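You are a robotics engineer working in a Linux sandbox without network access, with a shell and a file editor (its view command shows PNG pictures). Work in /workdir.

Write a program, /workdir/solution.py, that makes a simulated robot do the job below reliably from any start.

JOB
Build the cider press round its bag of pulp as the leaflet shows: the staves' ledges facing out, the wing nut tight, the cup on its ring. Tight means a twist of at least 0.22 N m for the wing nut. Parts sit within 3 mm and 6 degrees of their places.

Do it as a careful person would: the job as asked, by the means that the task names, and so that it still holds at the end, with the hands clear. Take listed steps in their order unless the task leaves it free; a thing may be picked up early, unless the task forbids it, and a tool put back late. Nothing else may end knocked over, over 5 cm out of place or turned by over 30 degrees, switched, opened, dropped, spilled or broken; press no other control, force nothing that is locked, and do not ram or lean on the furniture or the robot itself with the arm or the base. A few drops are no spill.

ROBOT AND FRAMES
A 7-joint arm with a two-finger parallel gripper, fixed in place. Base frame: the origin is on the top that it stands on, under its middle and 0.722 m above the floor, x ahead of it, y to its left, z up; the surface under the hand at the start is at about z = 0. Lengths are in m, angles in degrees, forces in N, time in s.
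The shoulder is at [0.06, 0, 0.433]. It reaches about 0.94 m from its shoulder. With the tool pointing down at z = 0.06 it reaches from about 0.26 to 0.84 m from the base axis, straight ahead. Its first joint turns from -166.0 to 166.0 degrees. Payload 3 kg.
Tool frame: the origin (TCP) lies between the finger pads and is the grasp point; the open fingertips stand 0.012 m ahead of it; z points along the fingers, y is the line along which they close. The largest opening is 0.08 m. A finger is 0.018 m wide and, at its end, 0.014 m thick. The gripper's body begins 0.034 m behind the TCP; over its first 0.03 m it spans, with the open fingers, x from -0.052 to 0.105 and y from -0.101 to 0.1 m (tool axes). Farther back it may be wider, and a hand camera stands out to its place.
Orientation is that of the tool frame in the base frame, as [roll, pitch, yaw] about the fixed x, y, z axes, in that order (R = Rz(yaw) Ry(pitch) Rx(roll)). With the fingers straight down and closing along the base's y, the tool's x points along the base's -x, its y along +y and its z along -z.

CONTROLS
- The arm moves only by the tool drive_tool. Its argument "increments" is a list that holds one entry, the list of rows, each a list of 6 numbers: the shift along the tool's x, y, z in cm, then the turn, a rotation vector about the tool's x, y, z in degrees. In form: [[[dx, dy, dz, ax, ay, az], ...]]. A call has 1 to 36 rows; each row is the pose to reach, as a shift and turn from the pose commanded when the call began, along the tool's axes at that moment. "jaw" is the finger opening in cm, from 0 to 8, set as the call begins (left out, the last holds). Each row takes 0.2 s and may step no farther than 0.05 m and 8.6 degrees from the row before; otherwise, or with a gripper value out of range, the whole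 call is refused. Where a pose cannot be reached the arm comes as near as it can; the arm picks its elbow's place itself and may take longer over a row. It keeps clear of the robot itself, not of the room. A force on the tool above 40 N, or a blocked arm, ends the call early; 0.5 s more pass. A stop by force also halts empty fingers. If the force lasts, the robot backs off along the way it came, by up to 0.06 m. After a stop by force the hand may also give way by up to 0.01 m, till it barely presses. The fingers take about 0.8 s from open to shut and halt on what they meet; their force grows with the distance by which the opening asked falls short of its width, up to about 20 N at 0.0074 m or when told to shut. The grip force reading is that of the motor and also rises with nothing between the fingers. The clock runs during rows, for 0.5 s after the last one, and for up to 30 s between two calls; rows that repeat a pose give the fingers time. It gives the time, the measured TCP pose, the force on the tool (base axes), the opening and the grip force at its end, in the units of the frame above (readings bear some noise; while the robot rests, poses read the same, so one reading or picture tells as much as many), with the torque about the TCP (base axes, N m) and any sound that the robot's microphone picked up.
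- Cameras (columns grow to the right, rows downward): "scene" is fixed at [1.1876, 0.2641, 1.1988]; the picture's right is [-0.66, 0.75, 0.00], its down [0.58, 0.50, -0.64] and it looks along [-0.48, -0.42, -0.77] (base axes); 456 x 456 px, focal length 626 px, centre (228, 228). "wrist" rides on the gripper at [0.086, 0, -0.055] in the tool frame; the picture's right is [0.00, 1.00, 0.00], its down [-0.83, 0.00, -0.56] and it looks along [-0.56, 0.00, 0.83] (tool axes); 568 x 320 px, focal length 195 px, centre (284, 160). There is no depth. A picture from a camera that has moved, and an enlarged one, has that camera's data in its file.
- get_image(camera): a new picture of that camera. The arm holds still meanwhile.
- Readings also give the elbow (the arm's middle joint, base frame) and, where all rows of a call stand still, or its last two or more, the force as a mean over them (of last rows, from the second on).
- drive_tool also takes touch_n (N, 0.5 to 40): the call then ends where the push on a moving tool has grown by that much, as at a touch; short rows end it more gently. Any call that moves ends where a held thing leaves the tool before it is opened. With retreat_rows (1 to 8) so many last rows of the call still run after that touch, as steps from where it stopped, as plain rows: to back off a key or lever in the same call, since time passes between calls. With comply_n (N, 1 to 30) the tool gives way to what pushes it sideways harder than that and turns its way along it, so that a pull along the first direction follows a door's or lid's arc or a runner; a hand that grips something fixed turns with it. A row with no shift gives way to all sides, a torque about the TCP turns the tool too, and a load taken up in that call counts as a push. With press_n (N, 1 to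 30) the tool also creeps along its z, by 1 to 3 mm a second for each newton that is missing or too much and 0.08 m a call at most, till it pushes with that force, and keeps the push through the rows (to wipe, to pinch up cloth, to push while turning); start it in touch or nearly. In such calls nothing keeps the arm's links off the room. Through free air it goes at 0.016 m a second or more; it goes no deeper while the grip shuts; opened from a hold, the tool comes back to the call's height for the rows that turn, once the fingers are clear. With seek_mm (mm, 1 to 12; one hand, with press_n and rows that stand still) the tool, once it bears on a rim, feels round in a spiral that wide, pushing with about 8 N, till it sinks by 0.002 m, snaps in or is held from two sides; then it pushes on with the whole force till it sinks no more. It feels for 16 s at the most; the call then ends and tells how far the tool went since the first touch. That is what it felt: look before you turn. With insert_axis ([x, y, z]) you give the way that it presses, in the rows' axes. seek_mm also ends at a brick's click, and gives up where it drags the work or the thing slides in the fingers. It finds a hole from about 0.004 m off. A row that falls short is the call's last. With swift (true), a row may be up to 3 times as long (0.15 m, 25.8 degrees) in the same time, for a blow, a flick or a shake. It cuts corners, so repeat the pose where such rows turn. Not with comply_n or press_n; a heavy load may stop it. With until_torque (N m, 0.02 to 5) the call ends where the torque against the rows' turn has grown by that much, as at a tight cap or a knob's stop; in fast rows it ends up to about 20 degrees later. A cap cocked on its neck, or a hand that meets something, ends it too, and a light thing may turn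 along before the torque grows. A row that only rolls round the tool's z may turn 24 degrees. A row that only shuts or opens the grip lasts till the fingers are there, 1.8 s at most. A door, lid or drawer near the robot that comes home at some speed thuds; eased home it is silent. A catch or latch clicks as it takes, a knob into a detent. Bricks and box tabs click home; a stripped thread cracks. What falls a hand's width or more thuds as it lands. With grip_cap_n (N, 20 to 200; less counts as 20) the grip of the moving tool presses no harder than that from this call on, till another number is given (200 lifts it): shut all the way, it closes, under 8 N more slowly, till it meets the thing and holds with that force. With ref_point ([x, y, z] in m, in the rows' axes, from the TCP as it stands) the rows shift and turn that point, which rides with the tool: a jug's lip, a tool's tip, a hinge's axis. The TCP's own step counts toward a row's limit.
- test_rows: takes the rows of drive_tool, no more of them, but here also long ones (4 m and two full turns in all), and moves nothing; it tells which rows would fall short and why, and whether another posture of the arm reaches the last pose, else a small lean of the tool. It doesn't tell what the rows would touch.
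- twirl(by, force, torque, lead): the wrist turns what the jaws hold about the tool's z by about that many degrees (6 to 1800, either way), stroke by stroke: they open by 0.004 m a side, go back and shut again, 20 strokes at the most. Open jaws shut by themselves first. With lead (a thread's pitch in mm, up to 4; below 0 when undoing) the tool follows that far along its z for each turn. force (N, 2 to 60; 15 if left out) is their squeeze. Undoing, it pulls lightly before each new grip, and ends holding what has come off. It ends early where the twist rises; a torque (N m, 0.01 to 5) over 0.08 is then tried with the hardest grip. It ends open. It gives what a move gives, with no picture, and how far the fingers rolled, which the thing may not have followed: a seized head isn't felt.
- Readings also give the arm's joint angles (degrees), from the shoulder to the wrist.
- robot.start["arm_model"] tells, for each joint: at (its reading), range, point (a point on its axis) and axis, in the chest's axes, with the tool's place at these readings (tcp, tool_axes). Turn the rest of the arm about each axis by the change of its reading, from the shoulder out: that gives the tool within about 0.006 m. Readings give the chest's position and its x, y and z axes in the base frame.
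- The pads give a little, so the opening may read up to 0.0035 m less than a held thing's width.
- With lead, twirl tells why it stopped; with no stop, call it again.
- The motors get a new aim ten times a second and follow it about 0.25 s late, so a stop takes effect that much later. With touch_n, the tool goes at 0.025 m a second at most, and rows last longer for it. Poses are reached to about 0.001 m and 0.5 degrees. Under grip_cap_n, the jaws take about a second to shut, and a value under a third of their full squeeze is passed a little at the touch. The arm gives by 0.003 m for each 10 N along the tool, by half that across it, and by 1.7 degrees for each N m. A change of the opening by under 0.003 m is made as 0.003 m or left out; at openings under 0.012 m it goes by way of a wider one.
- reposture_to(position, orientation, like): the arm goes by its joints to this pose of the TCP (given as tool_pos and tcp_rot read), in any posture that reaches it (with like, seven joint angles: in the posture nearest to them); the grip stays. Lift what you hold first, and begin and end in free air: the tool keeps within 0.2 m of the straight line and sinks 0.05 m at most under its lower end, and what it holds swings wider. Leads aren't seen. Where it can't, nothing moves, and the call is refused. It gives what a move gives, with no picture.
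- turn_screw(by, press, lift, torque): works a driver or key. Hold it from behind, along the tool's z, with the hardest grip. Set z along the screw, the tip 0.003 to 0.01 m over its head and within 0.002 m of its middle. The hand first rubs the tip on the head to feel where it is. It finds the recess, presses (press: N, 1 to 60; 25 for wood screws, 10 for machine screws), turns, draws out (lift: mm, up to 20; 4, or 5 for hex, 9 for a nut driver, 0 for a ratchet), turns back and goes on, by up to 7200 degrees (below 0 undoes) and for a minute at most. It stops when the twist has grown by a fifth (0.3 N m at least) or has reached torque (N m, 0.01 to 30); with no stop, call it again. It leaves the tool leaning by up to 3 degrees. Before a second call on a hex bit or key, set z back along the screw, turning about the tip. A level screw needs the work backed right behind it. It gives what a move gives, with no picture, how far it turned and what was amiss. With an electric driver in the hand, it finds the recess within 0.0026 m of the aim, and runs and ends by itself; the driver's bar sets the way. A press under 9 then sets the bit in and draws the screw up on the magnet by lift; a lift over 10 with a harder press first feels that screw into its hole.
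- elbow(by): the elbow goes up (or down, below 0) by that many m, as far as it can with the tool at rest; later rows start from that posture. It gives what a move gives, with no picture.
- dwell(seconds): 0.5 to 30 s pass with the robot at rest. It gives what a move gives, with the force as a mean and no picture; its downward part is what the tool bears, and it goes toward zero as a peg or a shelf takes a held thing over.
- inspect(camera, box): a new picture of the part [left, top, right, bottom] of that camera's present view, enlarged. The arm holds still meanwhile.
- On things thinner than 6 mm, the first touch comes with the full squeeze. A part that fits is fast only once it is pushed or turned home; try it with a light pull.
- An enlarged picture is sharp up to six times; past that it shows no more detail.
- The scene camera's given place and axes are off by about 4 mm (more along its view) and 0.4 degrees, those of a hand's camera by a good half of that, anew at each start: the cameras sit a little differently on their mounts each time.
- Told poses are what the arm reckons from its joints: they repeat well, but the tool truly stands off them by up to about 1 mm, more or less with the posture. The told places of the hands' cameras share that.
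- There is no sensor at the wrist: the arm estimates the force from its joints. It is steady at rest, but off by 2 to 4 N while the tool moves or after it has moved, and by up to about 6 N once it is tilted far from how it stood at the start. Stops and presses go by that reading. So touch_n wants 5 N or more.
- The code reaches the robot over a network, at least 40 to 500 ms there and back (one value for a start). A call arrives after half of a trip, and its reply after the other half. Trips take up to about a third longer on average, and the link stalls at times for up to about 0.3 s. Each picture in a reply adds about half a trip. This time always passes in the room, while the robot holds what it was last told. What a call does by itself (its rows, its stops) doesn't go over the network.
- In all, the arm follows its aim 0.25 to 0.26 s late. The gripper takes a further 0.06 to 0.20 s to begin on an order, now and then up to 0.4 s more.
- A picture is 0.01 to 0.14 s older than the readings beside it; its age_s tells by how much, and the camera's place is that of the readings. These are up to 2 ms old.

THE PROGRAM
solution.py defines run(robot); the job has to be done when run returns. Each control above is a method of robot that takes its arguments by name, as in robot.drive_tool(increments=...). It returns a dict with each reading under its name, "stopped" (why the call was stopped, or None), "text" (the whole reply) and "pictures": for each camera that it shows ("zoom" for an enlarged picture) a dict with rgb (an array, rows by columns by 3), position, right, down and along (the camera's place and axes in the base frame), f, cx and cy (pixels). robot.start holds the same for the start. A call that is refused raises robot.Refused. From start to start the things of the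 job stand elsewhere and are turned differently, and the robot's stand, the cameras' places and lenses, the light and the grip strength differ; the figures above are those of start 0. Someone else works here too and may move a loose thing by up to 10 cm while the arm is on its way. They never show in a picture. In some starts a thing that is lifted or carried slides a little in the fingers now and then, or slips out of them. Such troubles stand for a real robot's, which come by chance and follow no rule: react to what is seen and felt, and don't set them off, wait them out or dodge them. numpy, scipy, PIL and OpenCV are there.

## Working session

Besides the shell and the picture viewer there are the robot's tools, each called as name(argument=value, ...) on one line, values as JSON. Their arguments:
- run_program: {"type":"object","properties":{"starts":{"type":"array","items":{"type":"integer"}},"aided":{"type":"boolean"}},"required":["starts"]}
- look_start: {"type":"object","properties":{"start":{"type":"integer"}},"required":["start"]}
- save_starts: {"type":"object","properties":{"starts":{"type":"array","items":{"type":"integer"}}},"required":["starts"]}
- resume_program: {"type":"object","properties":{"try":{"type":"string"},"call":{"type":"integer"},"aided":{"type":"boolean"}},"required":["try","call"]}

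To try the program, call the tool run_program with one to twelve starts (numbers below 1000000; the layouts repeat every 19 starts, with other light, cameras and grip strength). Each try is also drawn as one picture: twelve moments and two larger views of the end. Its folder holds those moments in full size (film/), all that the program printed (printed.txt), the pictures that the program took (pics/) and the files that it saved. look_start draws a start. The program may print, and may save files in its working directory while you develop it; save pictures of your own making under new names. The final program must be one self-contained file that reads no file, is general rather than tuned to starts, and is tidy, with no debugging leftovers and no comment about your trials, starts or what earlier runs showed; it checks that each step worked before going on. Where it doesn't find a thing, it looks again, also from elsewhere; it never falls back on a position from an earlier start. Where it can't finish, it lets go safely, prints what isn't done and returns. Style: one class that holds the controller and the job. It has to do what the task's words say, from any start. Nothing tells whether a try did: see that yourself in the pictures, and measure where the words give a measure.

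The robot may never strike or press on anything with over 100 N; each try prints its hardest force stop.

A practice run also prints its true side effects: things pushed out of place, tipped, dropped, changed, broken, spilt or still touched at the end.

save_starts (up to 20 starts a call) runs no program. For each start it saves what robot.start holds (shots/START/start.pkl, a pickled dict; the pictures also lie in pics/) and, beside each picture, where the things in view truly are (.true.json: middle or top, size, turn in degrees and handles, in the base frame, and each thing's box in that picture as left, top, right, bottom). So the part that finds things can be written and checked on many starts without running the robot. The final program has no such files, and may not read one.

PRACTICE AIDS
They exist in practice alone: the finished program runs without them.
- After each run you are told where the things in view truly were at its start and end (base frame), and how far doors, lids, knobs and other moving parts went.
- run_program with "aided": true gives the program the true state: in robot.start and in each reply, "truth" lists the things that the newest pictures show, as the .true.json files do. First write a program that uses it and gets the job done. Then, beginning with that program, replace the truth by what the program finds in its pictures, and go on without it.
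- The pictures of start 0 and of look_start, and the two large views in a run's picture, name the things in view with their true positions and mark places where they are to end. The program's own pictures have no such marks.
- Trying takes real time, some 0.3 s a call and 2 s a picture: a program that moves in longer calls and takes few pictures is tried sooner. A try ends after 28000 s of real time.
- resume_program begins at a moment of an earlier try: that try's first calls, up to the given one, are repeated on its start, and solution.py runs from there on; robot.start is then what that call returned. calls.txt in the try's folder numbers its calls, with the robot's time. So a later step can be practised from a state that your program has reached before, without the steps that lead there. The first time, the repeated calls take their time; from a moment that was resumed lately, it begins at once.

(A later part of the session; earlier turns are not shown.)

```bash
cd /workdir && cat > dev/p1_geom.py <<'E'
"""Builds the cider press round its bag of pulp.

The hand camera finds the parts by fitting their known shapes to the edges in its pictures.
Each part is then gripped in a way that the arm reaches and that keeps the hand clear of
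everything else, measured again in the fingers, set down by touch and checked in its place.
Lengths are in metres and angles in degrees, except in the shapes, which are drawn in mm.
"""
from itertools import product
from types import SimpleNamespace as Record

import cv2
import numpy as np
from scipy.ndimage import gaussian_filter1d, maximum_filter1d
from scipy.spatial import ConvexHull
from scipy.spatial.transform import Rotation

MM = 0.001
X, Y, Z = np.eye(3)


# ---------------------------------------------------------------- poses (4 x 4 matrices)

def unit(v):
    v = np.asarray(v, float)
    return v / np.maximum(np.linalg.norm(v, axis=-1, keepdims=True), 1e-12)


def pose(place=(0, 0, 0), axes=None):
    t = np.eye(4)
    t[:3, 3] = place
    if axes is not None:
        t[:3, :3] = axes
    return t


def shift(x=0.0, y=0.0, z=0.0):
    return pose((x, y, z))


def turn(axis, degrees):
    return pose(axes=Rotation.from_rotvec(np.radians(degrees) * np.asarray(axis)).as_matrix())


def inverse(t):
    return np.linalg.inv(t)


def carry(t, points):
    return np.asarray(points) @ t[:3, :3].T + t[:3, 3]


def twisted(t, twist):
    """The pose shifted by twist[:3] and turned about its own origin by twist[3:] (radians)."""
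    return pose(t[:3, 3] + twist[:3], Rotation.from_rotvec(twist[3:]).as_matrix() @ t[:3, :3])


def twist_between(a, b):
    return np.r_[b[:3, 3] - a[:3, 3], Rotation.from_matrix(b[:3, :3] @ a[:3, :3].T).as_rotvec()]


def gap(a, b):
    """Distance and angle between two poses."""
    twist = twist_between(a, b)
    return np.linalg.norm(twist[:3]), np.degrees(np.linalg.norm(twist[3:]))


def angle(u, v):
    return np.degrees(np.arccos(np.clip(np.dot(unit(u), unit(v)), -1, 1)))


def heading(degrees):
    return np.array([np.cos(np.radians(degrees)), np.sin(np.radians(degrees)), 0.0])


def bearing(v):
    return np.degrees(np.arctan2(v[1], v[0]))


# ---------------------------------------------------------------- shapes (unions of convex solids)

def box(x0, x1, y0, y1, z0, z1):
    return np.array(list(product((x0, x1), (y0, y1), (z0, z1))), float)


def lathe(*profile, sides=24, start=0, end=360):
    """Corners of a round solid, or of a sector of it, from (radius, height) pairs."""
    return np.array([r * heading(a) + h * Z for r, h in profile
                     for a in np.linspace(start, end, sides + 1)])


def tube(inner, outer, z0, z1, sides=36, skip=0):
    step = 360 / sides
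    return [lathe((inner, z0), (outer, z0), (inner, z1), (outer, z1), sides=1, start=k * step,
                  end=(k + 1) * step) for k in range(skip, sides - skip)]


def depth_in(shape, points):
    """For each point and solid, how far the point lies outside (below 0: inside) that solid."""
    return np.maximum.reduceat(points @ shape.planes[:, :3].T + shape.planes[:, 3], shape.first, axis=1)


def make_shape(solids, unseen=(), piece=6):
    """Planes, short edge pieces and skin points of solids; the unseen ones give no edges."""
    planes, first, edges, skin = [], [], [], []
    for index, corners in enumerate([*solids, *unseen]):
        corners = np.asarray(corners) * MM
        hull = ConvexHull(corners)
        first.append(len(planes))
        planes.extend(np.unique(hull.equations.round(7), axis=0))
        for i, (face, beside) in enumerate(zip(hull.simplices, hull.neighbors)):
            for k, j in enumerate(beside):
                n1, n2 = hull.equations[[i, j], :3]
                if j > i and n1 @ n2 < 0.9999 and index < len(solids):
                    a, b = corners[np.delete(face, k)]
                    count = max(1, round(np.linalg.norm(b - a) / (piece * MM)))
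                    edges += [(a + (b - a) * (s + 0.5) / count, (b - a) / (2 * count), n1, n2)
                              for s in range(count)]
            a, b, c = corners[face]
            count = int(np.linalg.norm([a - b, b - c, c - a], axis=1).max() / (4 * MM)) + 1
            u, v = np.triu_indices(count + 1)
            skin.append(a + np.outer(u, b - a) / count + np.outer(count - v, c - a) / count)
    shape = Record(planes=np.array(planes), first=np.array(first))
    mid, half, n1, n2 = np.array(edges).reshape(-1, 4, 3).transpose(1, 0, 2)
    keep = np.ones(len(mid), bool)
    for out, other in ((n1, n2), (n2, n1)):
        inward = unit(out * np.sum(out * other, 1, keepdims=True) - other)
        keep &= depth_in(shape, mid + (0.3 * inward + 0.1 * out) * MM).min(1) > 0
    shape.mid, shape.half, shape.n1, shape.n2 = mid[keep], half[keep], n1[keep], n2[keep]
    shape.sharp = np.sum(shape.n1 * shape.n2, 1) < 0.85
    skin = np.concatenate(skin)
    shape.low, shape.high = skin.min(0), skin.max(0)
    shape.skin = skin[np.unique(np.round(skin / (4 * MM)), axis=0, return_index=True)[1]]
    shape.centre = (shape.low + shape.high) / 2
    shape.radius = np.linalg.norm(skin - shape.centre, axis=1).max()
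    return shape


def hidden(shape, at, eye, points):
    """Which of the points the shape, standing at that pose, hides from the eye."""
    back = inverse(at)
    eye, points = carry(back, eye), carry(back, points)
    ray = points - eye
    share = np.clip(ray @ (shape.centre - eye) / np.sum(ray * ray, 1), 0, 1)
    near = np.linalg.norm(eye + ray * share[:, None] - shape.centre, axis=1) < shape.radius
    result = np.zeros(len(points), bool)
    if near.any():
        start = shape.planes[:, :3] @ eye + shape.planes[:, 3] + 0.15 * MM
        rate = ray[near] @ shape.planes[:, :3].T + 1e-12
        cross = -start / rate
        enter = np.maximum.reduceat(np.where(rate < 0, cross, 0), shape.first, axis=1)
        leave = np.minimum.reduceat(np.where(rate > 0, cross, 1), shape.first, axis=1)
        result[near] = (np.maximum(enter, 0) < np.minimum(leave, 1)).any(1)
    return result
E
cat > dev/devlib.py <<'E'
import sys,glob,pickle,json,time,os
def load(*names):
    g={}
    src='\n'.join(open('/workdir/dev/%s.py'%n).read() for n in names)
    open('/tmp/_cat.py','w').write(src)
    exec(compile(src,'/tmp/_cat.py','exec'),g)
    return {k:v for k,v in g.items() if not k.startswith('__')}
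E
cat > /tmp/t.py <<'E'
import sys,glob; sys.path.insert(0,'/workdir/dev')
from base import *
d='runs/006_start14/'
# side-view rectification through the spindle axis
S=np.array([0.517,0.089,0])-0.0275*np.array([np.cos(np.radians(-134)),np.sin(np.radians(-134)),0]); print(S)
Rs=Rz(-134)
Z=[pickle.load(open(d+'stand%d.pkl'%k,'rb')) for k in range(7)]
F=[pickle.load(open(d+'stand%d_full.pk'%k,'rb'))[0] for k in range(7)]
# plane sweep: photo-consistency of gradients by radius/height
x,y=np.meshgrid(np.arange(-100,160,.5),np.arange(-100,100,.5)); r=np.hypot(x,y)
def ortho(c,z):
    P=S+np.stack([x,y,0*x+z],-1)@Rs.T/1000
    uv=(c.proj(P)-.5).astype(np.float32); return cv2.remap(c.rgb,uv[...,0],uv[...,1],cv2.INTER_LINEAR).astype(np.float32)
def hp(a):
    a=np.log(a[...,0]+10); a=cv2.GaussianBlur(a,(0,0),1.5)-cv2.GaussianBlur(a,(0,0),5); return a/np.sqrt(cv2.GaussianBlur(a*a,(0,0),8)+1e-4)
zs=np.arange(10,240,1.)
reg={'bag':(r>15)&(r<38),'sock':(r>62)&(r<74),'rim':(r>80)&(r<88),'spout':(x>90)&(x<108)&(abs(y)<14),'ring':(abs(np.hypot(x-117,y)-28)<3)&(x>115),'tip':r<7}
sc={k:[] for k in reg}
for z in zs:
    H=np.array([hp(ortho(c,z)) for c in Z[:6]]); c=H.sum(0)**2-(H**2).sum(0)
    for k in reg: sc[k].append(c[reg[k]].mean())
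for k in reg:
    s=np.array(sc[k]); i=[j for j in range(1,len(s)-1) if s[j]>s[j-1] and s[j]>s[j+1]]; i.sort(key=lambda j:-s[j]); print(k,[(zs[j],round(float(s[j]),1)) for j in i[:4]])
E
python3 /tmp/t.py
```

```text
[0.53610311 0.10878184 0.        ]
bag [(np.float64(156.0), 8.7), (np.float64(82.0), 0.4), (np.float64(75.0), 0.4), (np.float64(192.0), 0.4)]
sock [(np.float64(93.0), 9.9), (np.float64(73.0), 1.3), (np.float64(114.0), 0.8), (np.float64(111.0), 0.6)]
rim [(np.float64(86.0), 13.5), (np.float64(130.0), 0.4), (np.float64(61.0), 0.4), (np.float64(164.0), 0.4)]
spout [(np.float64(82.0), 6.6), (np.float64(139.0), 2.0), (np.float64(73.0), 1.9), (np.float64(11.0), 1.9)]
ring [(np.float64(27.0), 3.0), (np.float64(92.0), 0.9), (np.float64(86.0), 0.9), (np.float64(142.0), 0.9)]
tip [(np.float64(98.0), 2.7), (np.float64(89.0), 2.5), (np.float64(157.0), 2.4), (np.float64(58.0), 1.6)]
```

```bash
cd /workdir && cat > dev/p3_vision.py <<'E'


# ---------------------------------------------------------------- pictures and edge fitting

def make_view(picture, mount=None):
    """A picture with its camera; mount corrects the camera's told pose."""
    axes = Rotation.from_matrix(np.array([picture[k] for k in ("right", "down", "along")]).T)
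    told = pose(picture["position"], axes.as_matrix())
    return Record(told=told, pose=told if mount is None else told @ mount, f=picture["f"],
                  centre=np.array([picture["cx"], picture["cy"]]) - 0.5,
                  size=np.array(picture["rgb"].shape[1::-1]), blockers=[],
                  image=np.log(picture["rgb"].astype(np.float32) + 12))


def project(view, points):
    local = (points - view.pose[:3, 3]) @ view.pose[:3, :3]
    return view.centre + view.f * local[..., :2] / np.maximum(local[..., 2:], 1e-3)


def in_frame(view, points, border=3):
    pixels = project(view, points)
    return ((pixels > border) & (pixels < view.size - 1 - border)).all(-1)


def sample(view, points, image=None):
    """Picture values at a two-dimensional array of points."""
    pixels = project(view, points).astype(np.float32)
    return cv2.remap(view.image if image is None else image, pixels, None, cv2.INTER_LINEAR,
                     borderMode=cv2.BORDER_REPLICATE)


def in_sight(view, points, others):
    seen = in_frame(view, points)
    for other in [*others, *view.blockers]:
        if seen.any():
            seen[seen] = ~hidden(other.shape, other.pose, view.pose[:3, 3], points[seen])
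    return seen


def edge_profiles(view, thing, others, reach, steps=41):
    """For each visible edge piece, how edge-like the picture is within reach across it."""
    shape, axes, eye = thing.shape, thing.pose[:3, :3], view.pose[:3, 3]
    mid, half = carry(thing.pose, shape.mid), shape.half @ axes.T
    ray = unit(mid - eye)
    face1, face2 = (np.sum(n @ axes.T * ray, 1) < 0 for n in (shape.n1, shape.n2))
    across = np.cross(half, ray)
    keep = ((face1 != face2) | (shape.sharp & face1)) & (np.linalg.norm(across, axis=1) > 0.4 * MM)
    keep[keep] = in_sight(view, mid[keep], [thing, *others])
    if not keep.any():
        return None
    mid, half, length = mid[keep], half[keep], 2 * np.linalg.norm(across[keep], axis=1)
    across = unit(across[keep])
    pixel = np.median((mid - eye) @ view.pose[:3, 2]) / view.f
    offsets = np.linspace(-reach, reach, steps)
    step = offsets[1] - offsets[0]
    image = cv2.GaussianBlur(view.image, None, 0.6 * step / pixel) if step > pixel else view.image
    lines = mid[:, None] + offsets[:, None] * across[:, None]
    strip = np.mean([sample(view, lines + s * half[:, None], image) for s in np.linspace(-0.8, 0.8, 5)], 0)
    width = max(0.7 * pixel / step, 0.8)
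    slope = np.linalg.norm(gaussian_filter1d(strip, width, axis=1, order=1, mode="nearest"), axis=2) * width
    return Record(view=view, index=np.flatnonzero(keep), mid=mid, across=across, pixel=pixel, slope=slope,
                  strength=slope / (slope + 0.03), reach=reach, step=step, weight=np.minimum(length / (6 * MM), 1))


def edge_peaks(edges, most=4):
    """Offsets and strengths of the strongest edges found across each piece."""
    before, at, after = edges.slope[:, :-2], edges.slope[:, 1:-1], edges.slope[:, 2:]
    peak = (at >= before) & (at > after)
    fraction = 0.5 * (before - after) / np.minimum(before - 2 * at + after, -1e-9)
    offset = (np.arange(1, at.shape[1] + 1) + fraction * peak) * edges.step - edges.reach
    strength = edges.strength[:, 1:-1] * peak
    best = np.argsort(-strength, axis=1)[:, :most]
    return np.take_along_axis(offset, best, 1), np.take_along_axis(strength, best, 1)


def lever(edges, origin):
    """How a twist about the origin moves each edge piece across itself."""
    return np.c_[edges.across, np.cross(edges.mid - origin, edges.across)]


def search_pose(thing, views, others, spread, rng):
    """Moves the thing, within about spread (6 values), to where its edges agree best."""
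    reach = np.clip(2 * spread[:3].max() + spread[3:].max() * thing.shape.radius, 3 * MM, 25 * MM)
    found = [e for e in (edge_profiles(v, thing, others, reach, 61) for v in views) if e]
    if not found:
        return
    levers = np.concatenate([lever(e, thing.pose[:3, 3]) for e in found]) / found[0].step
    merit = np.concatenate([(e.strength - gaussian_filter1d(e.strength, max(8, 3 * e.pixel / e.step), axis=1))
                            * e.weight[:, None] for e in found])
    merit[:, [0, -1]] = 0
    chosen = rng.permutation(len(merit))[:500]
    levers, merit, rows = levers[chosen], merit[chosen], np.arange(len(chosen))
    tries = rng.normal(size=(2500, 6)) * spread
    tries[0] = 0
    for blur in (2.5, 1.8, 1.2, 0.8, 0.6):
        columns = np.clip(np.rint(tries @ levers.T + 30), 0, 60).astype(int)
        score = gaussian_filter1d(merit, blur, axis=1)[rows, columns].mean(1)
        best = tries[np.argsort(0.001 * np.sum((tries / spread) ** 2, 1) - score)[:20]]
        tries = np.r_[best, np.repeat(best, 35, 0) + rng.normal(size=(700, 6)) * spread * blur / 12]
    thing.pose = twisted(thing.pose, best[0])


def settle_pose(thing, views, others, spread, reach, mount_spread=None, view_spread=None):
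    """Least-squares fit of the thing's edges to the nearest ones in the pictures.

    With mount_spread the camera's common error is fitted too and returned; with view_spread
    each picture may be off by that much on its own.
    """
    found = [e for e in (edge_profiles(v, thing, others, reach) for v in views) if e]
    if not found:
        return np.zeros(6)
    blocks = []
    for k, e in enumerate(found):
        camera = e.view.pose
        own = -lever(e, camera[:3, 3]) @ np.kron(np.eye(2), camera[:3, :3])
        blocks.append(np.c_[lever(e, thing.pose[:3, 3]), own, np.kron(np.eye(len(found))[k], own)])
    levers = np.concatenate(blocks)
    fixed = np.full(6, 1e-8)
    levers *= np.r_[spread, fixed if mount_spread is None else mount_spread,
                    np.tile(fixed if view_spread is None else view_spread, len(found))]
    offsets, strengths = (np.concatenate(p) for p in zip(*map(edge_peaks, found)))
    noise = np.concatenate([np.full(len(e.mid), 0.15 * MM + 0.3 * e.pixel) for e in found])
    weight = np.concatenate([e.weight for e in found]) / (2 * noise) ** 2
    rows, x = np.arange(len(levers)), np.zeros(levers.shape[1])
    for share in (0.5, 0.4, 0.3, 0.2, 0.15, 0.1):
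        width = np.maximum(share * reach, 1.5 * noise)[:, None]
        likely = strengths ** 2 * np.exp(-0.5 * ((offsets - (levers @ x)[:, None]) / width) ** 2)
        best = likely.argmax(1)
        weighted = levers.T * weight * likely[rows, best]
        x = np.linalg.solve(weighted @ levers + np.eye(len(x)), weighted @ offsets[rows, best])
    thing.pose = twisted(thing.pose, x[:6] * spread)
    return np.zeros(6) if mount_spread is None else x[6:12] * mount_spread


def edge_support(thing, views, others):
    """The share of the thing's visible edges that the pictures show, and their count."""
    hits, weights = [np.zeros(0)], [np.zeros(0)]
    for view in views:
        pixel = np.linalg.norm(thing.pose[:3, 3] - view.pose[:3, 3]) / view.f
        e = edge_profiles(view, thing, others, 2 * MM + 2 * pixel, 21)
        if e:
            offset, strength = edge_peaks(e)
            width = 0.5 * MM + 0.5 * e.pixel
            hits.append((np.minimum(strength / 0.6, 1) ** 2 * np.exp(-0.5 * (offset / width) ** 2)).max(1))
            weights.append(e.weight)
    hits, weights = np.concatenate(hits), np.concatenate(weights)
    return hits @ weights / (weights.sum() + 1e-9), weights.sum()
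E
cat >> dev/devlib.py <<'E'
import numpy as np, cv2
def cam2pic(c): return dict(position=c.c,right=c.R[0],down=c.R[1],along=c.R[2],f=c.f,cx=c.cx,cy=c.cy,rgb=c.rgb)
def overlay(G,view,things,others=(),scale=2,gain=1.0,crop=None):
    im=np.clip((np.exp(view.image)-12)*gain,0,255).astype(np.uint8)[...,::-1]
    im=cv2.resize(im,None,fx=scale,fy=scale,interpolation=cv2.INTER_CUBIC)
    for t in things:
        e=G['edge_profiles'](view,t,[o for o in others if o is not t],0.001,5)
        if not e: continue
        h=t.shape.half[e.index]@t.pose[:3,:3].T*0.5
        a=(G['project'](view,e.mid-h)+.5)*scale-.5; b=(G['project'](view,e.mid+h)+.5)*scale-.5
        for p,q in zip(a,b): cv2.line(im,tuple((p*16).astype(int).tolist()),tuple((q*16).astype(int).tolist()),(255,255,0),1,cv2.LINE_AA,4)
    return im
def grid(ims,cols,path):
    h=max(i.shape[0] for i in ims); w=max(i.shape[1] for i in ims)
    W=np.zeros((h*((len(ims)+cols-1)//cols),w*cols,3),np.uint8)
    for k,i in enumerate(ims): W[k//cols*h:k//cols*h+i.shape[0],k%cols*w:k%cols*w+i.shape[1]]=i
    cv2.imwrite(path,W)
def fmt(G,T):
    from scipy.spatial.transform import Rotation
    return '%s %s'%((T[:3,3]*1000).round(1),Rotation.from_matrix(T[:3,:3]).as_euler('xyz',degrees=True).round(2))
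def paramfit(G,make,P,free,thing,views,iters=3,reach=0.002,prior=2.0,show=True):
    """dev: fit shape parameters together with pose and per-view errors"""
    globals().update({k:G[k] for k in ('edge_profiles','edge_peaks','lever','twisted','pose','depth_in')})
    from scipy.spatial import cKDTree
    for it in range(iters):
        thing.shape=S=make(P); D=[]
        for k in free:
            Q=dict(P); Q[k]+=0.02; S2=make(Q); d,i=cKDTree(S2.mid).query(S.mid); dd=(S2.mid[i]-S.mid)/0.02; dd[d>1e-4]=0; D.append(dd@thing.pose[:3,:3].T)
        found=[e for e in (edge_profiles(v,thing,[],reach) for v in views) if e]; B=[]
        for k,e in enumerate(found):
            c=e.view.pose; own=-lever(e,c[:3,3])@np.kron(np.eye(2),c[:3,:3])
            B.append(np.c_[np.array([np.sum(d[e.index]*e.across,1) for d in D]).T*prior,lever(e,thing.pose[:3,3])*[.005,.005,.005,.02,.02,.05],np.kron(np.eye(len(found))[k],own*[.0005,.0005,.0005,.001,.001,.001])])
        A=np.concatenate(B); off,st=(np.concatenate(p) for p in zip(*map(edge_peaks,found))); x=np.zeros(A.shape[1]); r=np.arange(len(A))
        for w in (.5,.4,.3,.2,.15,.15):
            L=st**2*np.exp(-.5*((off-(A@x)[:,None])/(w*reach))**2); b=L.argmax(1); W=A.T*L[r,b]/.0004**2; H=W@A+np.eye(len(x)); x=np.linalg.solve(H,W@off[r,b])
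        for k,v in zip(free,x): P[k]+=v*prior
        n=len(free); thing.pose=twisted(thing.pose,x[n:n+6]*[.005,.005,.005,.02,.02,.05])
        for k,e in enumerate(found): e.view.pose=e.view.pose@twisted(np.eye(4),x[n+6+6*k:n+12+6*k]*[.0005,.0005,.0005,.001,.001,.001])
    thing.shape=make(P); sd=np.sqrt(np.diag(np.linalg.inv(H)))*prior
    if show: print(' '.join('%s=%.2f(%.2f)'%(k,P[k],s) for k,s in zip(free,sd)))
E
cat > /tmp/t.py <<'E'
import sys,glob; sys.path.insert(0,'/workdir/dev')
from base import Cam, rpy2R
from devlib import *
G=load('p1_geom','p3_vision'); globals().update(G)
d='runs/006_start14/'
views=[make_view(cam2pic(pickle.load(open(d+'stand%d.pkl'%k,'rb')))) for k in range(7)]
def make(P):
    p=Record(**P)
    s=[box(p.bx0,p.bx1,-p.by,p.by,0,p.bz),lathe((p.R,p.tz0),(p.R,p.fz),sides=48),lathe((p.pr,p.bz),(p.pr,p.tz0),sides=36),
       *tube(p.Ri,p.R,p.fz,p.rz,48,1),lathe((6,140),(6,p.sz-3),(4,p.sz),sides=20),box(80,p.sx,-p.sy,p.sy,p.sz0,p.fz)]
    for g in (-1,1): s.append(box(84,p.sx,g*p.syi,g*p.sy,p.fz,p.sz1))
    for k in range(8):
        for b in (box(p.o0,p.o1,-p.w1,p.w1,p.fz,p.kz),box(p.i0,p.i1,-p.w0,p.w0,p.fz,p.kz),box(p.i1,p.o0,p.w0,p.w1,p.fz,p.kz),box(p.i1,p.o0,-p.w1,-p.w0,p.fz,p.kz)): s.append(carry(turn(Z,45*k),b))
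    return make_shape(s,[lathe((p.br,p.fz),(p.br,p.bagz-8),(p.br-3,p.bagz))])
P=dict(bx0=-95,bx1=150,by=88,bz=14,R=86,Ri=82,tz0=60,fz=68,pr=55,rz=77,sz=222,sx=106,sy=12.5,syi=9,sz0=64,sz1=75,o0=67.7,o1=71.6,w1=20.3,w0=16.6,i0=50.8,i1=54,kz=84,br=48,bagz=147)
t0=time.time()
T=Record(shape=make(P),pose=pose([0.5361,0.1088,0.009])@turn(Z,-134)); print(time.time()-t0,len(T.shape.mid),len(T.shape.planes))
mount=np.eye(4)
for reach in (.004,.003,.002):
    t0=time.time()
    x=settle_pose(T,views,[],np.array([.003,.003,.002,.01,.01,.02]),reach,np.array([.002]*3+[.005]*3),np.array([.0005]*3+[.001]*3))
    mount=mount@twisted(np.eye(4),x)
    for v in views: v.pose=v.told@mount
    print(fmt(G,T.pose),fmt(G,mount),edge_support(T,views,[]),time.time()-t0)
free=[k for k in P if k not in('br','bagz','sz')]
paramfit(G,make,P,free,T,views,3,.004)
paramfit(G,make,P,free,T,views,2,.002)
print(fmt(G,T.pose),edge_support(T,views,[]))
grid([overlay(G,views[k],[T],scale=2.5,gain=1.6)[:,250:1150] for k in (3,6)],2,'/tmp/a.png')
E
python3 /tmp/t.py
```

```text
0.2817192077636719 1789 672
[535.1 108.7   9.4] [ 3.0000e-02 -2.5000e-01 -1.3384e+02] [ 0.1 -0.3  1.2] [-0.05  0.05 -0.09] (np.float64(0.793413288397447), np.float64(2885.029944729771)) 0.1612682342529297
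[535.1 108.7   9.4] [ 3.0000e-02 -2.5000e-01 -1.3374e+02] [-0.1 -0.3  1.3] [-0.04  0.09 -0.16] (np.float64(0.7972132395876579), np.float64(2885.1266760384096)) 0.1593036651611328
[535.2 108.7   9.3] [ 8.0000e-02 -2.1000e-01 -1.3365e+02] [-0.2 -0.4  1.2] [-0.06  0.12 -0.26] (np.float64(0.7984662771234479), np.float64(2885.20638183937)) 0.15816044807434082
bx0=-95.71(0.14) bx1=151.26(0.18) by=89.21(0.11) bz=7.41(0.58) R=86.56(0.09) Ri=82.23(0.09) tz0=50.75(0.56) fz=56.94(0.61) pr=55.00(2.00) rz=69.16(0.54) sx=106.48(0.13) sy=12.40(0.07) syi=8.94(0.07) sz0=54.37(0.59) sz1=65.56(0.56) o0=67.82(0.08) o1=71.86(0.08) w1=20.46(0.04) w0=16.38(0.03) i0=50.69(0.07) i1=53.95(0.06) kz=75.98(0.54)
bx0=-95.85(0.15) bx1=151.36(0.19) by=89.24(0.12) bz=5.92(0.62) R=86.54(0.09) Ri=82.25(0.09) tz0=49.12(0.59) fz=55.48(0.65) pr=55.00(2.00) rz=67.69(0.58) sx=106.53(0.14) sy=12.52(0.09) syi=8.94(0.08) sz0=52.95(0.64) sz1=63.96(0.59) o0=67.84(0.08) o1=71.93(0.08) w1=20.53(0.04) w0=16.31(0.04) i0=50.68(0.07) i1=54.06(0.07) kz=74.58(0.58)
[535.7 108.8  17.4] [ 6.0000e-02 -1.1000e-01 -1.3369e+02] (np.float64(0.8998669849102711), np.float64(2911.4190131226005))
```

View /tmp/a.png

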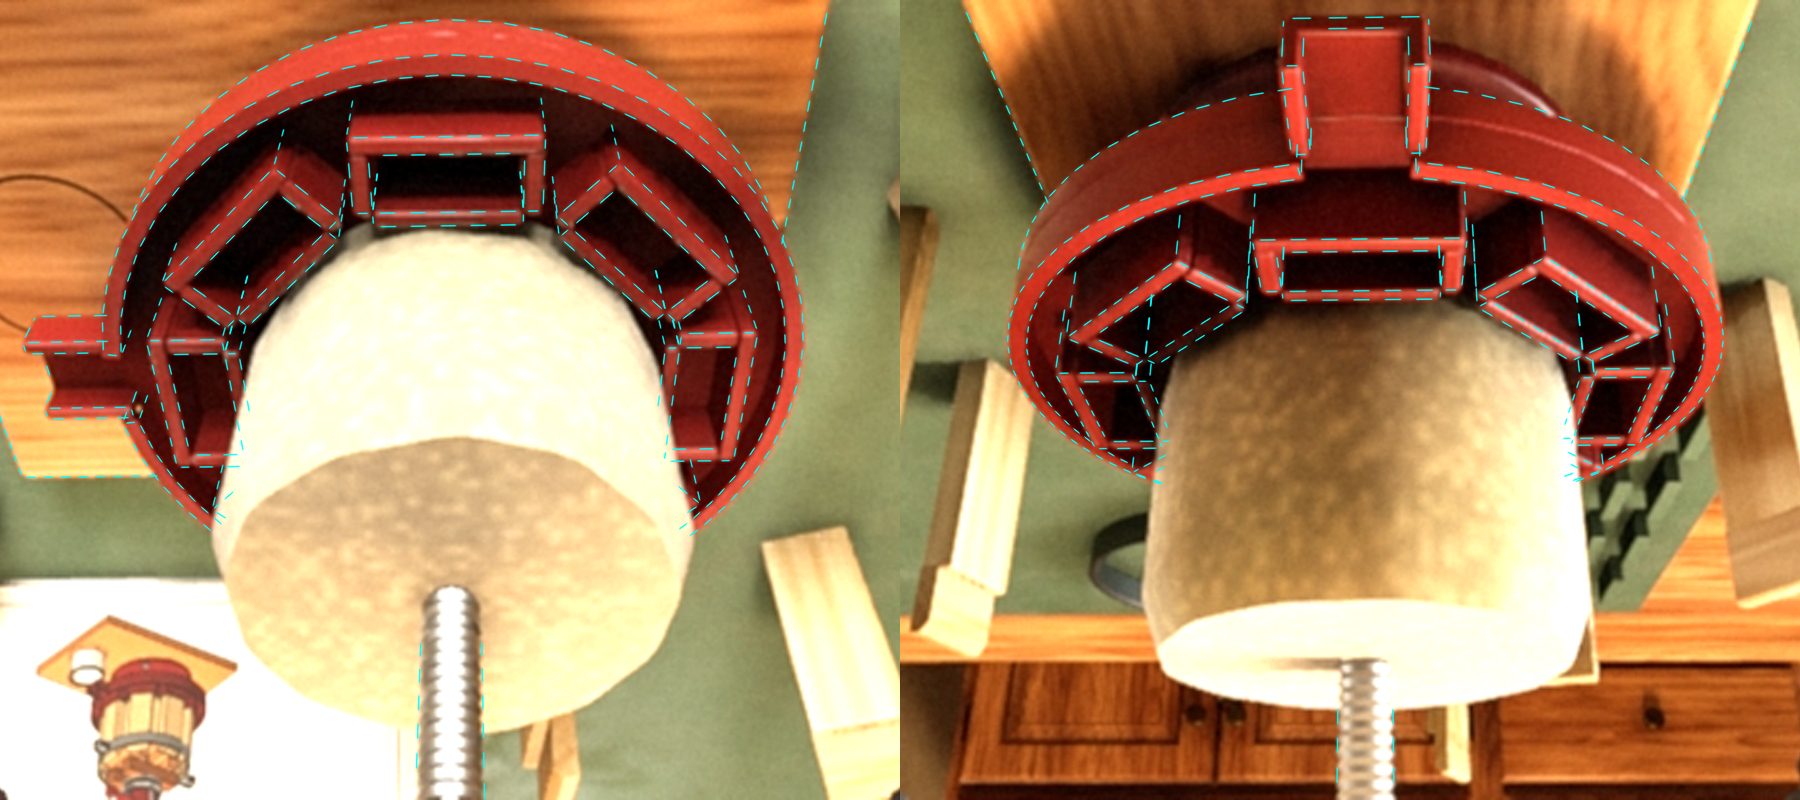

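```bash
cd /workdir && cat > /tmp/t.py <<'E'
import sys,glob; sys.path.insert(0,'/workdir/dev')
from base import *
from devlib import grid
ims=[]
for i in (9,6,3,5,16,13):
    c=loadcam(f'shots/{i}/pics/000_scene.png')
    x,y=np.meshgrid(np.arange(-.25,.3,.001),np.arange(.3,-.25,-.001))
    uv=(c.proj(np.stack([x,y,0*x+.1],-1))-.5).astype(np.float32)
    o=cv2.remap(c.rgb,uv,None,cv2.INTER_CUBIC)[...,::-1].copy(); o=cv2.convertScaleAbs(o,alpha=1.5)
    for k in range(-200,300,100):
        cv2.line(o,(k+250,0),(k+250,549),(0,255,255),1); cv2.line(o,(0,300-k),(549,300-k),(0,255,255),1)
    cv2.circle(o,(250,300),4,(0,0,255),-1)
    ims.append(o)
grid(ims,3,'/tmp/a.png')
for i in range(0,19,3):
    s=pickle.load(open(f'shots/{i}/start.pkl','rb')); m=s['arm_model']; P=np.array(m['point'])
    print(s['chest position'],P[0],np.linalg.norm(np.diff(np.r_[P,[m['tcp']]],axis=0),axis=1).round(4), (np.array(m['tcp'])+s['chest position']-s['tool_pos']).round(4))
E
python3 /tmp/t.py
```

```text
[-0.0, 0.0001, 0.4332] [0.06 0.   0.  ] [0.     0.316  0.0825 0.3928 0.     0.1385 0.1   ] [0.     0.0001 0.0004]
[0.0, -0.0, 0.4331] [0.06 0.   0.  ] [0.     0.316  0.0825 0.3927 0.     0.1385 0.1   ] [0.0001 0.     0.0002]
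[0.0002, -0.0001, 0.4331] [0.06 0.   0.  ] [0.     0.3161 0.0825 0.3927 0.     0.1385 0.1   ] [0.0003 0.0001 0.0001]
[-0.0001, 0.0001, 0.433] [0.06 0.   0.  ] [0.     0.316  0.0825 0.3927 0.     0.1386 0.1   ] [0.     0.0002 0.    ]
[-0.0001, -0.0, 0.4328] [0.06 0.   0.  ] [0.     0.3161 0.0825 0.3927 0.     0.1386 0.1   ] [-0.0002 -0.0001 -0.0003]
[0.0, 0.0001, 0.4329] [0.06 0.   0.  ] [0.     0.3161 0.0825 0.3928 0.     0.1386 0.1   ] [ 0.     -0.0001  0.    ]
[0.0001, -0.0002, 0.433] [0.06 0.   0.  ] [0.     0.316  0.0825 0.3927 0.     0.1385 0.1   ] [ 0.0002 -0.0005 -0.0001]
```

View /tmp/a.png

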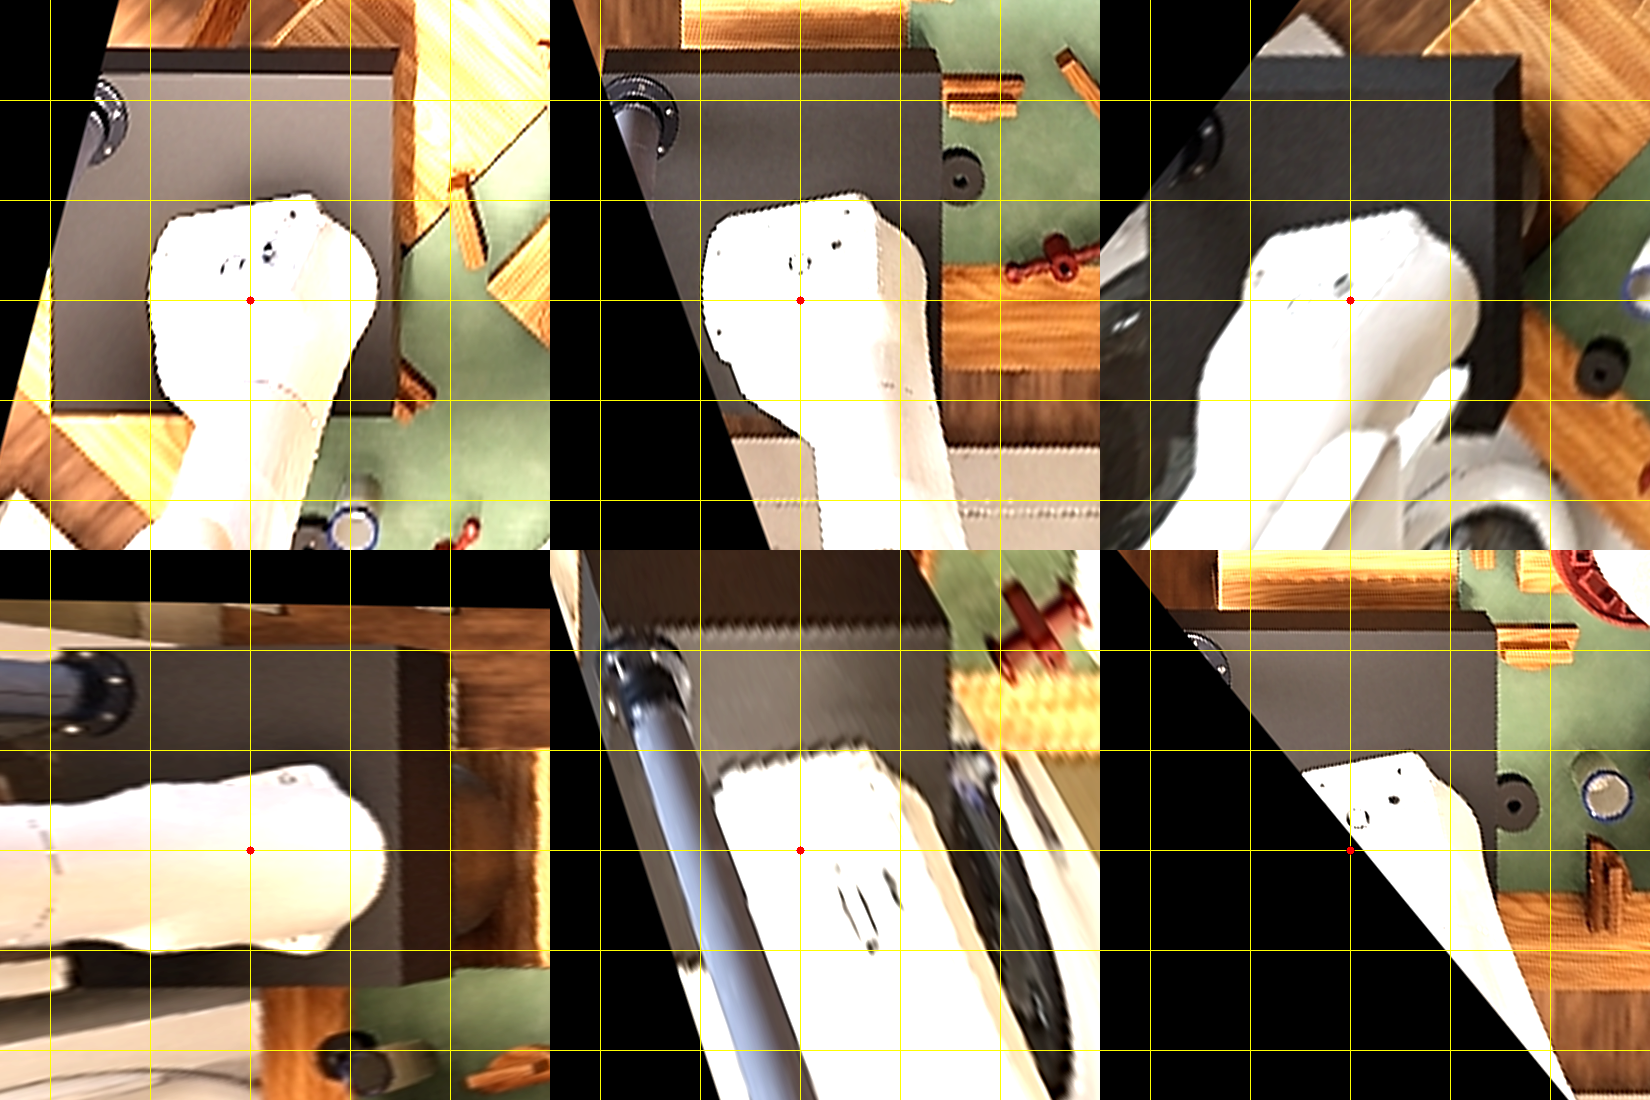

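```bash
cd /workdir
cat > dev/p2_arm.py <<'E'


# ---------------------------------------------------------------- the arm's kinematics

SHOULDER = np.array([0.06, 0.0, 0.433])
UPPER_ARM, FOREARM, ELBOW_OFFSET = 0.316, 0.384, 0.0825
LINKS = [pose(SHOULDER), turn(X, -90), turn(X, 90) @ shift(z=UPPER_ARM),
         turn(X, 90) @ shift(ELBOW_OFFSET), turn(X, -90) @ shift(-ELBOW_OFFSET, 0, FOREARM),
         turn(X, 90), turn(X, 90) @ shift(0.088)]
FLANGE = shift(z=0.207)
READING_SIGN = np.array([1, 1, 1, -1, 1, -1, 1])
READING_ZERO = np.array([0, 0, 0, 0, 0, 180, 180])

# Balls that cover the arm: link, centre in the link's frame (mm), radius (mm).
ARM_BALLS = [(2, 0, 0, -190, 60), (2, 0, 0, -110, 60), (2, 82, 60, 0, 62), (3, 0, 0, 60, 62),
             (3, -82, 80, 0, 62), (4, 0, 0, -220, 60), (4, 0, 50, -160, 55), (4, 0, 80, -100, 42),
             (4, 0, 85, -50, 45), (4, 0, 85, 0, 52), (5, 0, 0, 0, 60), (5, 45, 10, 0, 55),
             (6, 0, 0, -35, 56), (6, 0, 0, 20, 52), (6, 0, 0, 70, 50)]
BALL_LINK = np.array([ball[0] for ball in ARM_BALLS])
BALL_PLACE = np.array([[*ball[1:4], 1000] for ball in ARM_BALLS]) * MM
BALL_SIZE = np.array([ball[4] for ball in ARM_BALLS]) * MM


def spin(radians):
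    t = np.zeros(np.shape(radians) + (4, 4))
    t[..., 0, 0] = t[..., 1, 1] = np.cos(radians)
    t[..., 1, 0] = np.sin(radians)
    t[..., 0, 1] = -t[..., 1, 0]
    t[..., 2, 2] = t[..., 3, 3] = 1
    return t


def link_poses(joints):
    """Poses of the seven links and of the tool for joint readings (..., 7)."""
    q = np.radians(np.asarray(joints) * READING_SIGN + READING_ZERO)
    t, frames = np.eye(4), []
    for k, link in enumerate(LINKS):
        t = t @ link @ spin(q[..., k])
        frames.append(t)
    return np.stack([*frames, t @ FLANGE], -3)


def arm_balls(frames):
    return np.einsum("...kij,kj->...ki", frames[..., BALL_LINK, :3, :], BALL_PLACE)


def solve_arm(tool, rolls):
    """Joint readings (roll, 4 branches, 7) that put the tool there; NaN where none do."""
    q7 = np.radians(rolls + READING_ZERO[6])
    wrist = tool @ inverse(FLANGE) @ spin(-q7) @ inverse(LINKS[6])
    u = np.einsum("nji,nj->ni", wrist[:, :3, :3], SHOULDER - wrist[:, :3, 3])
    upper, fore = complex(-ELBOW_OFFSET, -UPPER_ARM), complex(-ELBOW_OFFSET, FOREARM)
    with np.errstate(invalid="ignore"):
        bend = np.arccos((abs(upper) ** 2 + abs(fore) ** 2 - np.sum(u * u, 1)) / (2 * abs(upper) * abs(fore)))
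        q4 = np.angle(upper) - np.angle(fore) + bend
        v = upper * np.exp(-1j * q4) - fore
        lean = np.arcsin(u[:, 2] / v.real)
    answers = []
    for q5 in (lean, np.pi - lean):
        q6 = np.arctan2(v.imag, v.real * np.cos(q5)) - np.arctan2(u[:, 1], u[:, 0])
        below = LINKS[3] @ spin(q4) @ LINKS[4] @ spin(q5) @ LINKS[5] @ spin(q6)
        r = wrist[:, :3, :3] @ below[:, :3, :3].transpose(0, 2, 1)
        for side in (1, -1):
            answers.append(np.c_[np.arctan2(side * r[:, 1, 2], side * r[:, 0, 2]),
                                 side * np.arccos(np.clip(r[:, 2, 2], -1, 1)),
                                 np.arctan2(side * r[:, 2, 1], -side * r[:, 2, 0]), q4, q5, q6, q7])
    joints = (np.degrees(np.stack(answers, 1)) - READING_ZERO) * READING_SIGN
    joints[..., :6] = (joints[..., :6] + 180) % 360 - 180
    return joints
E
cat > /tmp/t.py <<'E'
import sys,glob; sys.path.insert(0,'/workdir/dev')
from base import Cam, rpy2R
from devlib import *
G=load('p1_geom','p2_arm'); globals().update(G)
L=pickle.load(open('runs/006_start14/log.pk','rb'))
for s in L[::3]:
    T=link_poses(s['joint angles'])[7]; M=pose(s['tool_pos'],rpy2R(s['tcp_rot']))
    d=inverse(T)@M
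    J=solve_arm(T,np.array([s['joint angles'][6]]))[0]
    print(fmt(G,d),np.nanmin(abs(J-s['joint angles']).max(1)).round(3))
t=time.time()
for i in range(100): solve_arm(T,np.arange(-200,115,5.))
print(time.time()-t)
E
python3 /tmp/t.py
```

```text
[-0.2  0.2  0.7] [-0.03 -0.01  0.  ] 0.0
[ 0.3  0.1 -0.3] [-0.07  0.02 -0.04] 0.0
[-0.1  0.2  0.1] [-0.01 -0.06 -0.02] 0.0
[ 0.1  0.3 -0.1] [ 0.01 -0.02  0.05] 0.0
[0.  0.6 0.1] [-0.06  0.04 -0.08] 0.0
[0.5 0.2 0.1] [-0.05  0.06  0.03] 0.0
[-0.5 -0.2 -0.1] [ 0.03 -0.03 -0.13] 0.0
[-0.3  0.2 -0.1] [-0.04 -0.07  0.11] 0.0
[0.5 0.  0.1] [-0.02  0.1  -0.08] 0.0
[-0.   0.9  0.1] [ 0.03 -0.02 -0.07] 0.0
[ 0.5 -0.5 -0.3] [0.03 0.09 0.06] 0.0
0.023282527923583984
```

```bash
cd /workdir && cat > solution.py <<'E'
import sys,os
sys.path.insert(0,'/workdir/dev')
from base import Arm, rpy2R, R2rpy, Cam
from devlib import *
G=load('p1_geom','p2_arm'); globals().update(G)
def run(robot):
    a=Arm(robot)
    def meas(): return pose(a.last['tool_pos'],rpy2R(a.last['tcp_rot']))
    def rp(q):
        T=link_poses(np.array(q,float))[7]; t0=a.last['time']; w=time.time()
        try: a.repost(T[:3,3],T[:3,:3],q)
        except robot.Refused as e: print('REFUSED',q,T[:3,3].round(2),e); return
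        print('dq',(np.array(a.last['joint angles'])-q).round(1),'dt %.1f real %.1f'%(a.last['time']-t0,time.time()-w),fmt(G,inverse(T)@meas()),a.last['stopped'],a.last['ft_force'])
        return T
    T=rp([20,0,0,110,0,70,20]); print(a.last['text'])
    for k in range(2):
        a.last=robot.dwell(seconds=0.5); print(fmt(G,inverse(T)@meas()))
    T=rp([-20,10,40,110,0,70,20])
    T=rp([-20,10,0,110,0,70,-170])
    T=rp([-20,10,0,110,0,70,100])
    T=rp([80,10,0,110,0,70,100])
    T=rp([-60,10,0,110,0,70,0])
    T=rp([10,0,0,110,90,70,0])
    T=rp([10,0,0,110,-90,70,0])
    T=rp([10,0,0,110,-90,70,3])
    T=rp([10,-10,0,125,0,65,0])
    # relative steps
    for d,n,h in [([0,0,.001],1,0),([0,0,.001],1,0),([.0005,0,0],1,0),([.0005,0,0],1,0),([-.0005,0,0],1,0),([0,.0003,0],1,0),([0,.0003,0],1,0),([0,0,0],1,0),([0,0,.08],2,0),([0,0,0],1,0),([0,0,-.08],4,1),([0,0,0],1,0),([.1,0,0],3,0),([0,0,0],1,0),([0,0,0],1,0)]:
        M=meas(); c0=a.pic() if abs(max(d,key=abs))<.002 else None
        rows=[list(np.array(d)*100*min(k+1,n)/n)+[0,0,0] for k in range(n+h)]
        t0=a.last['time']; a.last=robot.drive_tool(increments=[rows])
        c1=a.pic() if c0 else None
        print(d,fmt(G,inverse(M)@meas()),None if c0 is None else (M[:3,:3].T@(c1.c-c0.c)*1000).round(1),round(a.last['time']-t0,1),a.last['ft_force'],a.last['ft_torque'])
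    for jaw in (4,3.6,3.5,0,0.8,1.2,8):
        t0=a.last['time']; a.last=robot.drive_tool(increments=[[[0]*6]],jaw=jaw); print(jaw,a.last['width'],a.last['grip_force'],round(a.last['time']-t0,1))
E
```

```text
(no output)
```

run_program(starts=[14])

```text
start 14: the program ran to its end; ended at 70 s after 58 calls; force stops 0; side effects: none; picture: runs/007_start14/film.png
truly, at the start (base frame, m): press stand middle [0.517, 0.089, 0.12], turned -134.0 degrees; stave middle [0.619, 0.295, 0.062], turned 150.0 degrees; stave middle [0.502, 0.256, 0.062], turned -168.0 degrees; stave middle [0.435, 0.331, 0.016], turned -85.0 degrees; stave middle [0.731, 0.102, 0.062], turned -117.0 degrees; stave middle [0.618, 0.222, 0.062], turned 116.0 degrees; stave middle [0.791, 0.428, 0.062], turned 69.0 degrees; stave middle [0.662, 0.025, 0.062], turned -51.0 degrees; stave middle [0.378, 0.271, 0.007], turned 36.0 degrees; hoop middle [0.828, 0.286, 0.017], turned 54.0 degrees; half plate middle [0.322, 0.117, 0.023], turned -111.0 degrees; half plate middle [0.333, -0.022, 0.023], turned -58.0 degrees; packing block middle [0.373, -0.061, 0.019], turned -134.0 degrees; packing block middle [0.411, -0.098, 0.019], turned -134.0 degrees; iron disc middle [0.342, -0.173, 0.015], turned -15.0 degrees; enamel cup middle [0.479, -0.109, 0.027], turned -111.0 degrees
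truly, at the end (base frame, m): press stand middle [0.517, 0.089, 0.12], turned -134.0 degrees; stave middle [0.619, 0.295, 0.062], turned 150.0 degrees; stave middle [0.502, 0.256, 0.062], turned -168.0 degrees; stave middle [0.435, 0.331, 0.016], turned -85.0 degrees; stave middle [0.731, 0.102, 0.062], turned -117.0 degrees; stave middle [0.618, 0.222, 0.062], turned 116.0 degrees; stave middle [0.791, 0.428, 0.062], turned 69.0 degrees; stave middle [0.662, 0.025, 0.062], turned -51.0 degrees; stave middle [0.378, 0.271, 0.007], turned 36.0 degrees; hoop middle [0.828, 0.286, 0.017], turned 54.0 degrees; half plate middle [0.322, 0.117, 0.023], turned -111.0 degrees; half plate middle [0.333, -0.022, 0.023], turned -58.0 degrees; packing block middle [0.373, -0.061, 0.019], turned -134.0 degrees; packing block middle [0.411, -0.098, 0.019], turned -134.0 degrees; iron disc middle [0.342, -0.173, 0.015], turned -15.0 degrees; enamel cup middle [0.479, -0.109, 0.027], turned -111.0 degrees
0.7, -0.2, 1.4]
dq [-1.3 -0.1  1.4  0.2 -0.1 -0.3  0. ] dt 5.4 real 3.0 [ 0.1 -0.5 -0.2] [ 0.13  0.25 -0.14] None [1.1, -0.3, -1.2]
dq [ 1.2  0.  -1.3 -0.1  0.3  0.1 -0.5] dt 7.2 real 3.8 [-0.3  0.1 -0.4] [ 0.04  0.08 -0.27] None [-0.1, 1.5, 0.4]
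dq [-2.3  0.   2.4 -0.1 -0.5  0.2  0.2] dt 3.7 real 2.1 [ 0.1 -0.4 -0.1] [ 0.14 -0.1  -0.14] None [0.3, 0.1, -0.4]
dq [ 2.6  0.  -2.7  0.   0.4 -0.1 -0.1] dt 4.8 real 2.6 [-0.5 -0.4 -0.4] [ 0.07 -0.1   0.2 ] None [1.1, 1.4, -0.3]
dq [-17.2   0.   17.3   0.    0.   -0.1   0. ] dt 3.2 real 1.9 [0.5 0.3 0.3] [-0.   -0.02  0.06] None [0.8, -0.1, -2.0]
dq [ 1.9  0.2 -1.9 -0.2  0.2  0.2 -0.1] dt 5.1 real 2.6 [-0.6  0.2  0.3] [-0.16  0.17 -0.03] None [-3.4, -2.9, 1.2]
dq [ 1.8  0.  -1.9  0.   0.  -0.2 -0.2] dt 0.9 real 0.6 [-0.3  0.1  0.3] [-0.06 -0.19 -0.15] None [-1.3, -2.3, 1.0]
dq [ 0.7  0.  -0.7  0.   0.   0.1  0.1] dt 3.0 real 1.5 [ 0.3  0.4 -0.3] [-0.1  0.1  0.1] None [2.3, -1.2, 0.4]
[0, 0, 0.001] [-0.2 -0.4  1.7] [ 0.   0.  -0.1] [-0.   0.1  0.9] 1.2 [0.3, -1.2, 0.9] [0.34, -0.12, 0.15]
[0, 0, 0.001] [-0.1 -0.2  0.9] [0. 0. 0.] [-0.2 -0.1  0.9] 1.5 [0.0, 0.9, 0.9] [0.08, -0.13, 0.15]
[0.0005, 0, 0] [ 0.   0.  -0.1] [0. 0. 0.] [ 0.  -0.1 -0. ] 1.5 [0.0, 1.0, 0.8] [0.07, -0.13, 0.15]
[0.0005, 0, 0] [ 1.2  0.5 -0.2] [0. 0. 0.] [1.4 0.2 0.3] 1.5 [1.9, 0.7, -0.1] [0.07, 0.02, 0.11]
[-0.0005, 0, 0] [-1.  -0.4  0.2] [0. 0. 0.] [-1.  -0.3 -0.2] 1.5 [-0.5, 2.0, 0.7] [-0.02, -0.25, 0.1]
[0, 0.0003, 0] [ 0.2  0.1 -0.1] [0. 0. 0.] [0. 0. 0.] 1.5 [-1.0, 1.8, 1.2] [0.01, -0.27, 0.11]
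[0, 0.0003, 0] [ 0. -0.  0.] [0. 0. 0.] [0. 0. 0.] 1.5 [-1.0, 1.9, 1.2] [0.0, -0.27, 0.08]
[0, 0, 0] [ 0. -0.  0.] [0. 0. 0.] [0. 0. 0.] 1.5 [-0.8, 1.9, 1.2] [0.01, -0.25, 0.09]
[0, 0, 0.08] [ 0.3  0.1 80.5] [0.  0.1 0. ] None 1.4 [0.4, 2.0, 0.7] [-0.09, -0.18, 0.09]
[0, 0, 0] [-0.1  0.1 -0.5] [ 0.  -0.1 -0. ] [-0.   0.1 -0.2] 1.2 [0.2, 1.9, 0.8] [-0.07, -0.19, 0.1]
[0, 0, -0.08] [ -0.    0.  -80.4] [0. 0. 0.] None 2.0 [1.8, 0.1, 0.4] [0.12, 0.18, 0.01]
[0, 0, 0] [-0.  -0.   0.3] [0. 0. 0.] [-0.1 -0.   0.1] 1.2 [1.8, 0.0, 0.4] [0.13, 0.18, 0.01]
[0.1, 0, 0] [1.001e+02 2.000e-01 1.000e-01] [ 0.  -0.2 -0. ] None 1.6 [2.4, 0.0, 0.1] [0.27, 0.21, 0.1]
[0, 0, 0] [-0.1  0.1  0.6] [0.  0.2 0. ] [ 0.  -0.1 -0. ] 1.2 [2.4, 0.1, 0.0] [0.23, 0.17, 0.13]
[0, 0, 0] [ 0. -0.  0.] [0. 0. 0.] [0. 0. 0.] 1.5 [2.4, 0.3, 0.0] [0.22, 0.18, 0.13]
4 0.0401 0.1 1.6
3.6 0.036 0.0 1.4
3.5 0.036 0.0 0.9
0 0.0 16.6 1.3
0.8 0.0079 0.0 1.1
1.2 0.012 0.1 0.9
8 0.0799 0.1 1.7
```

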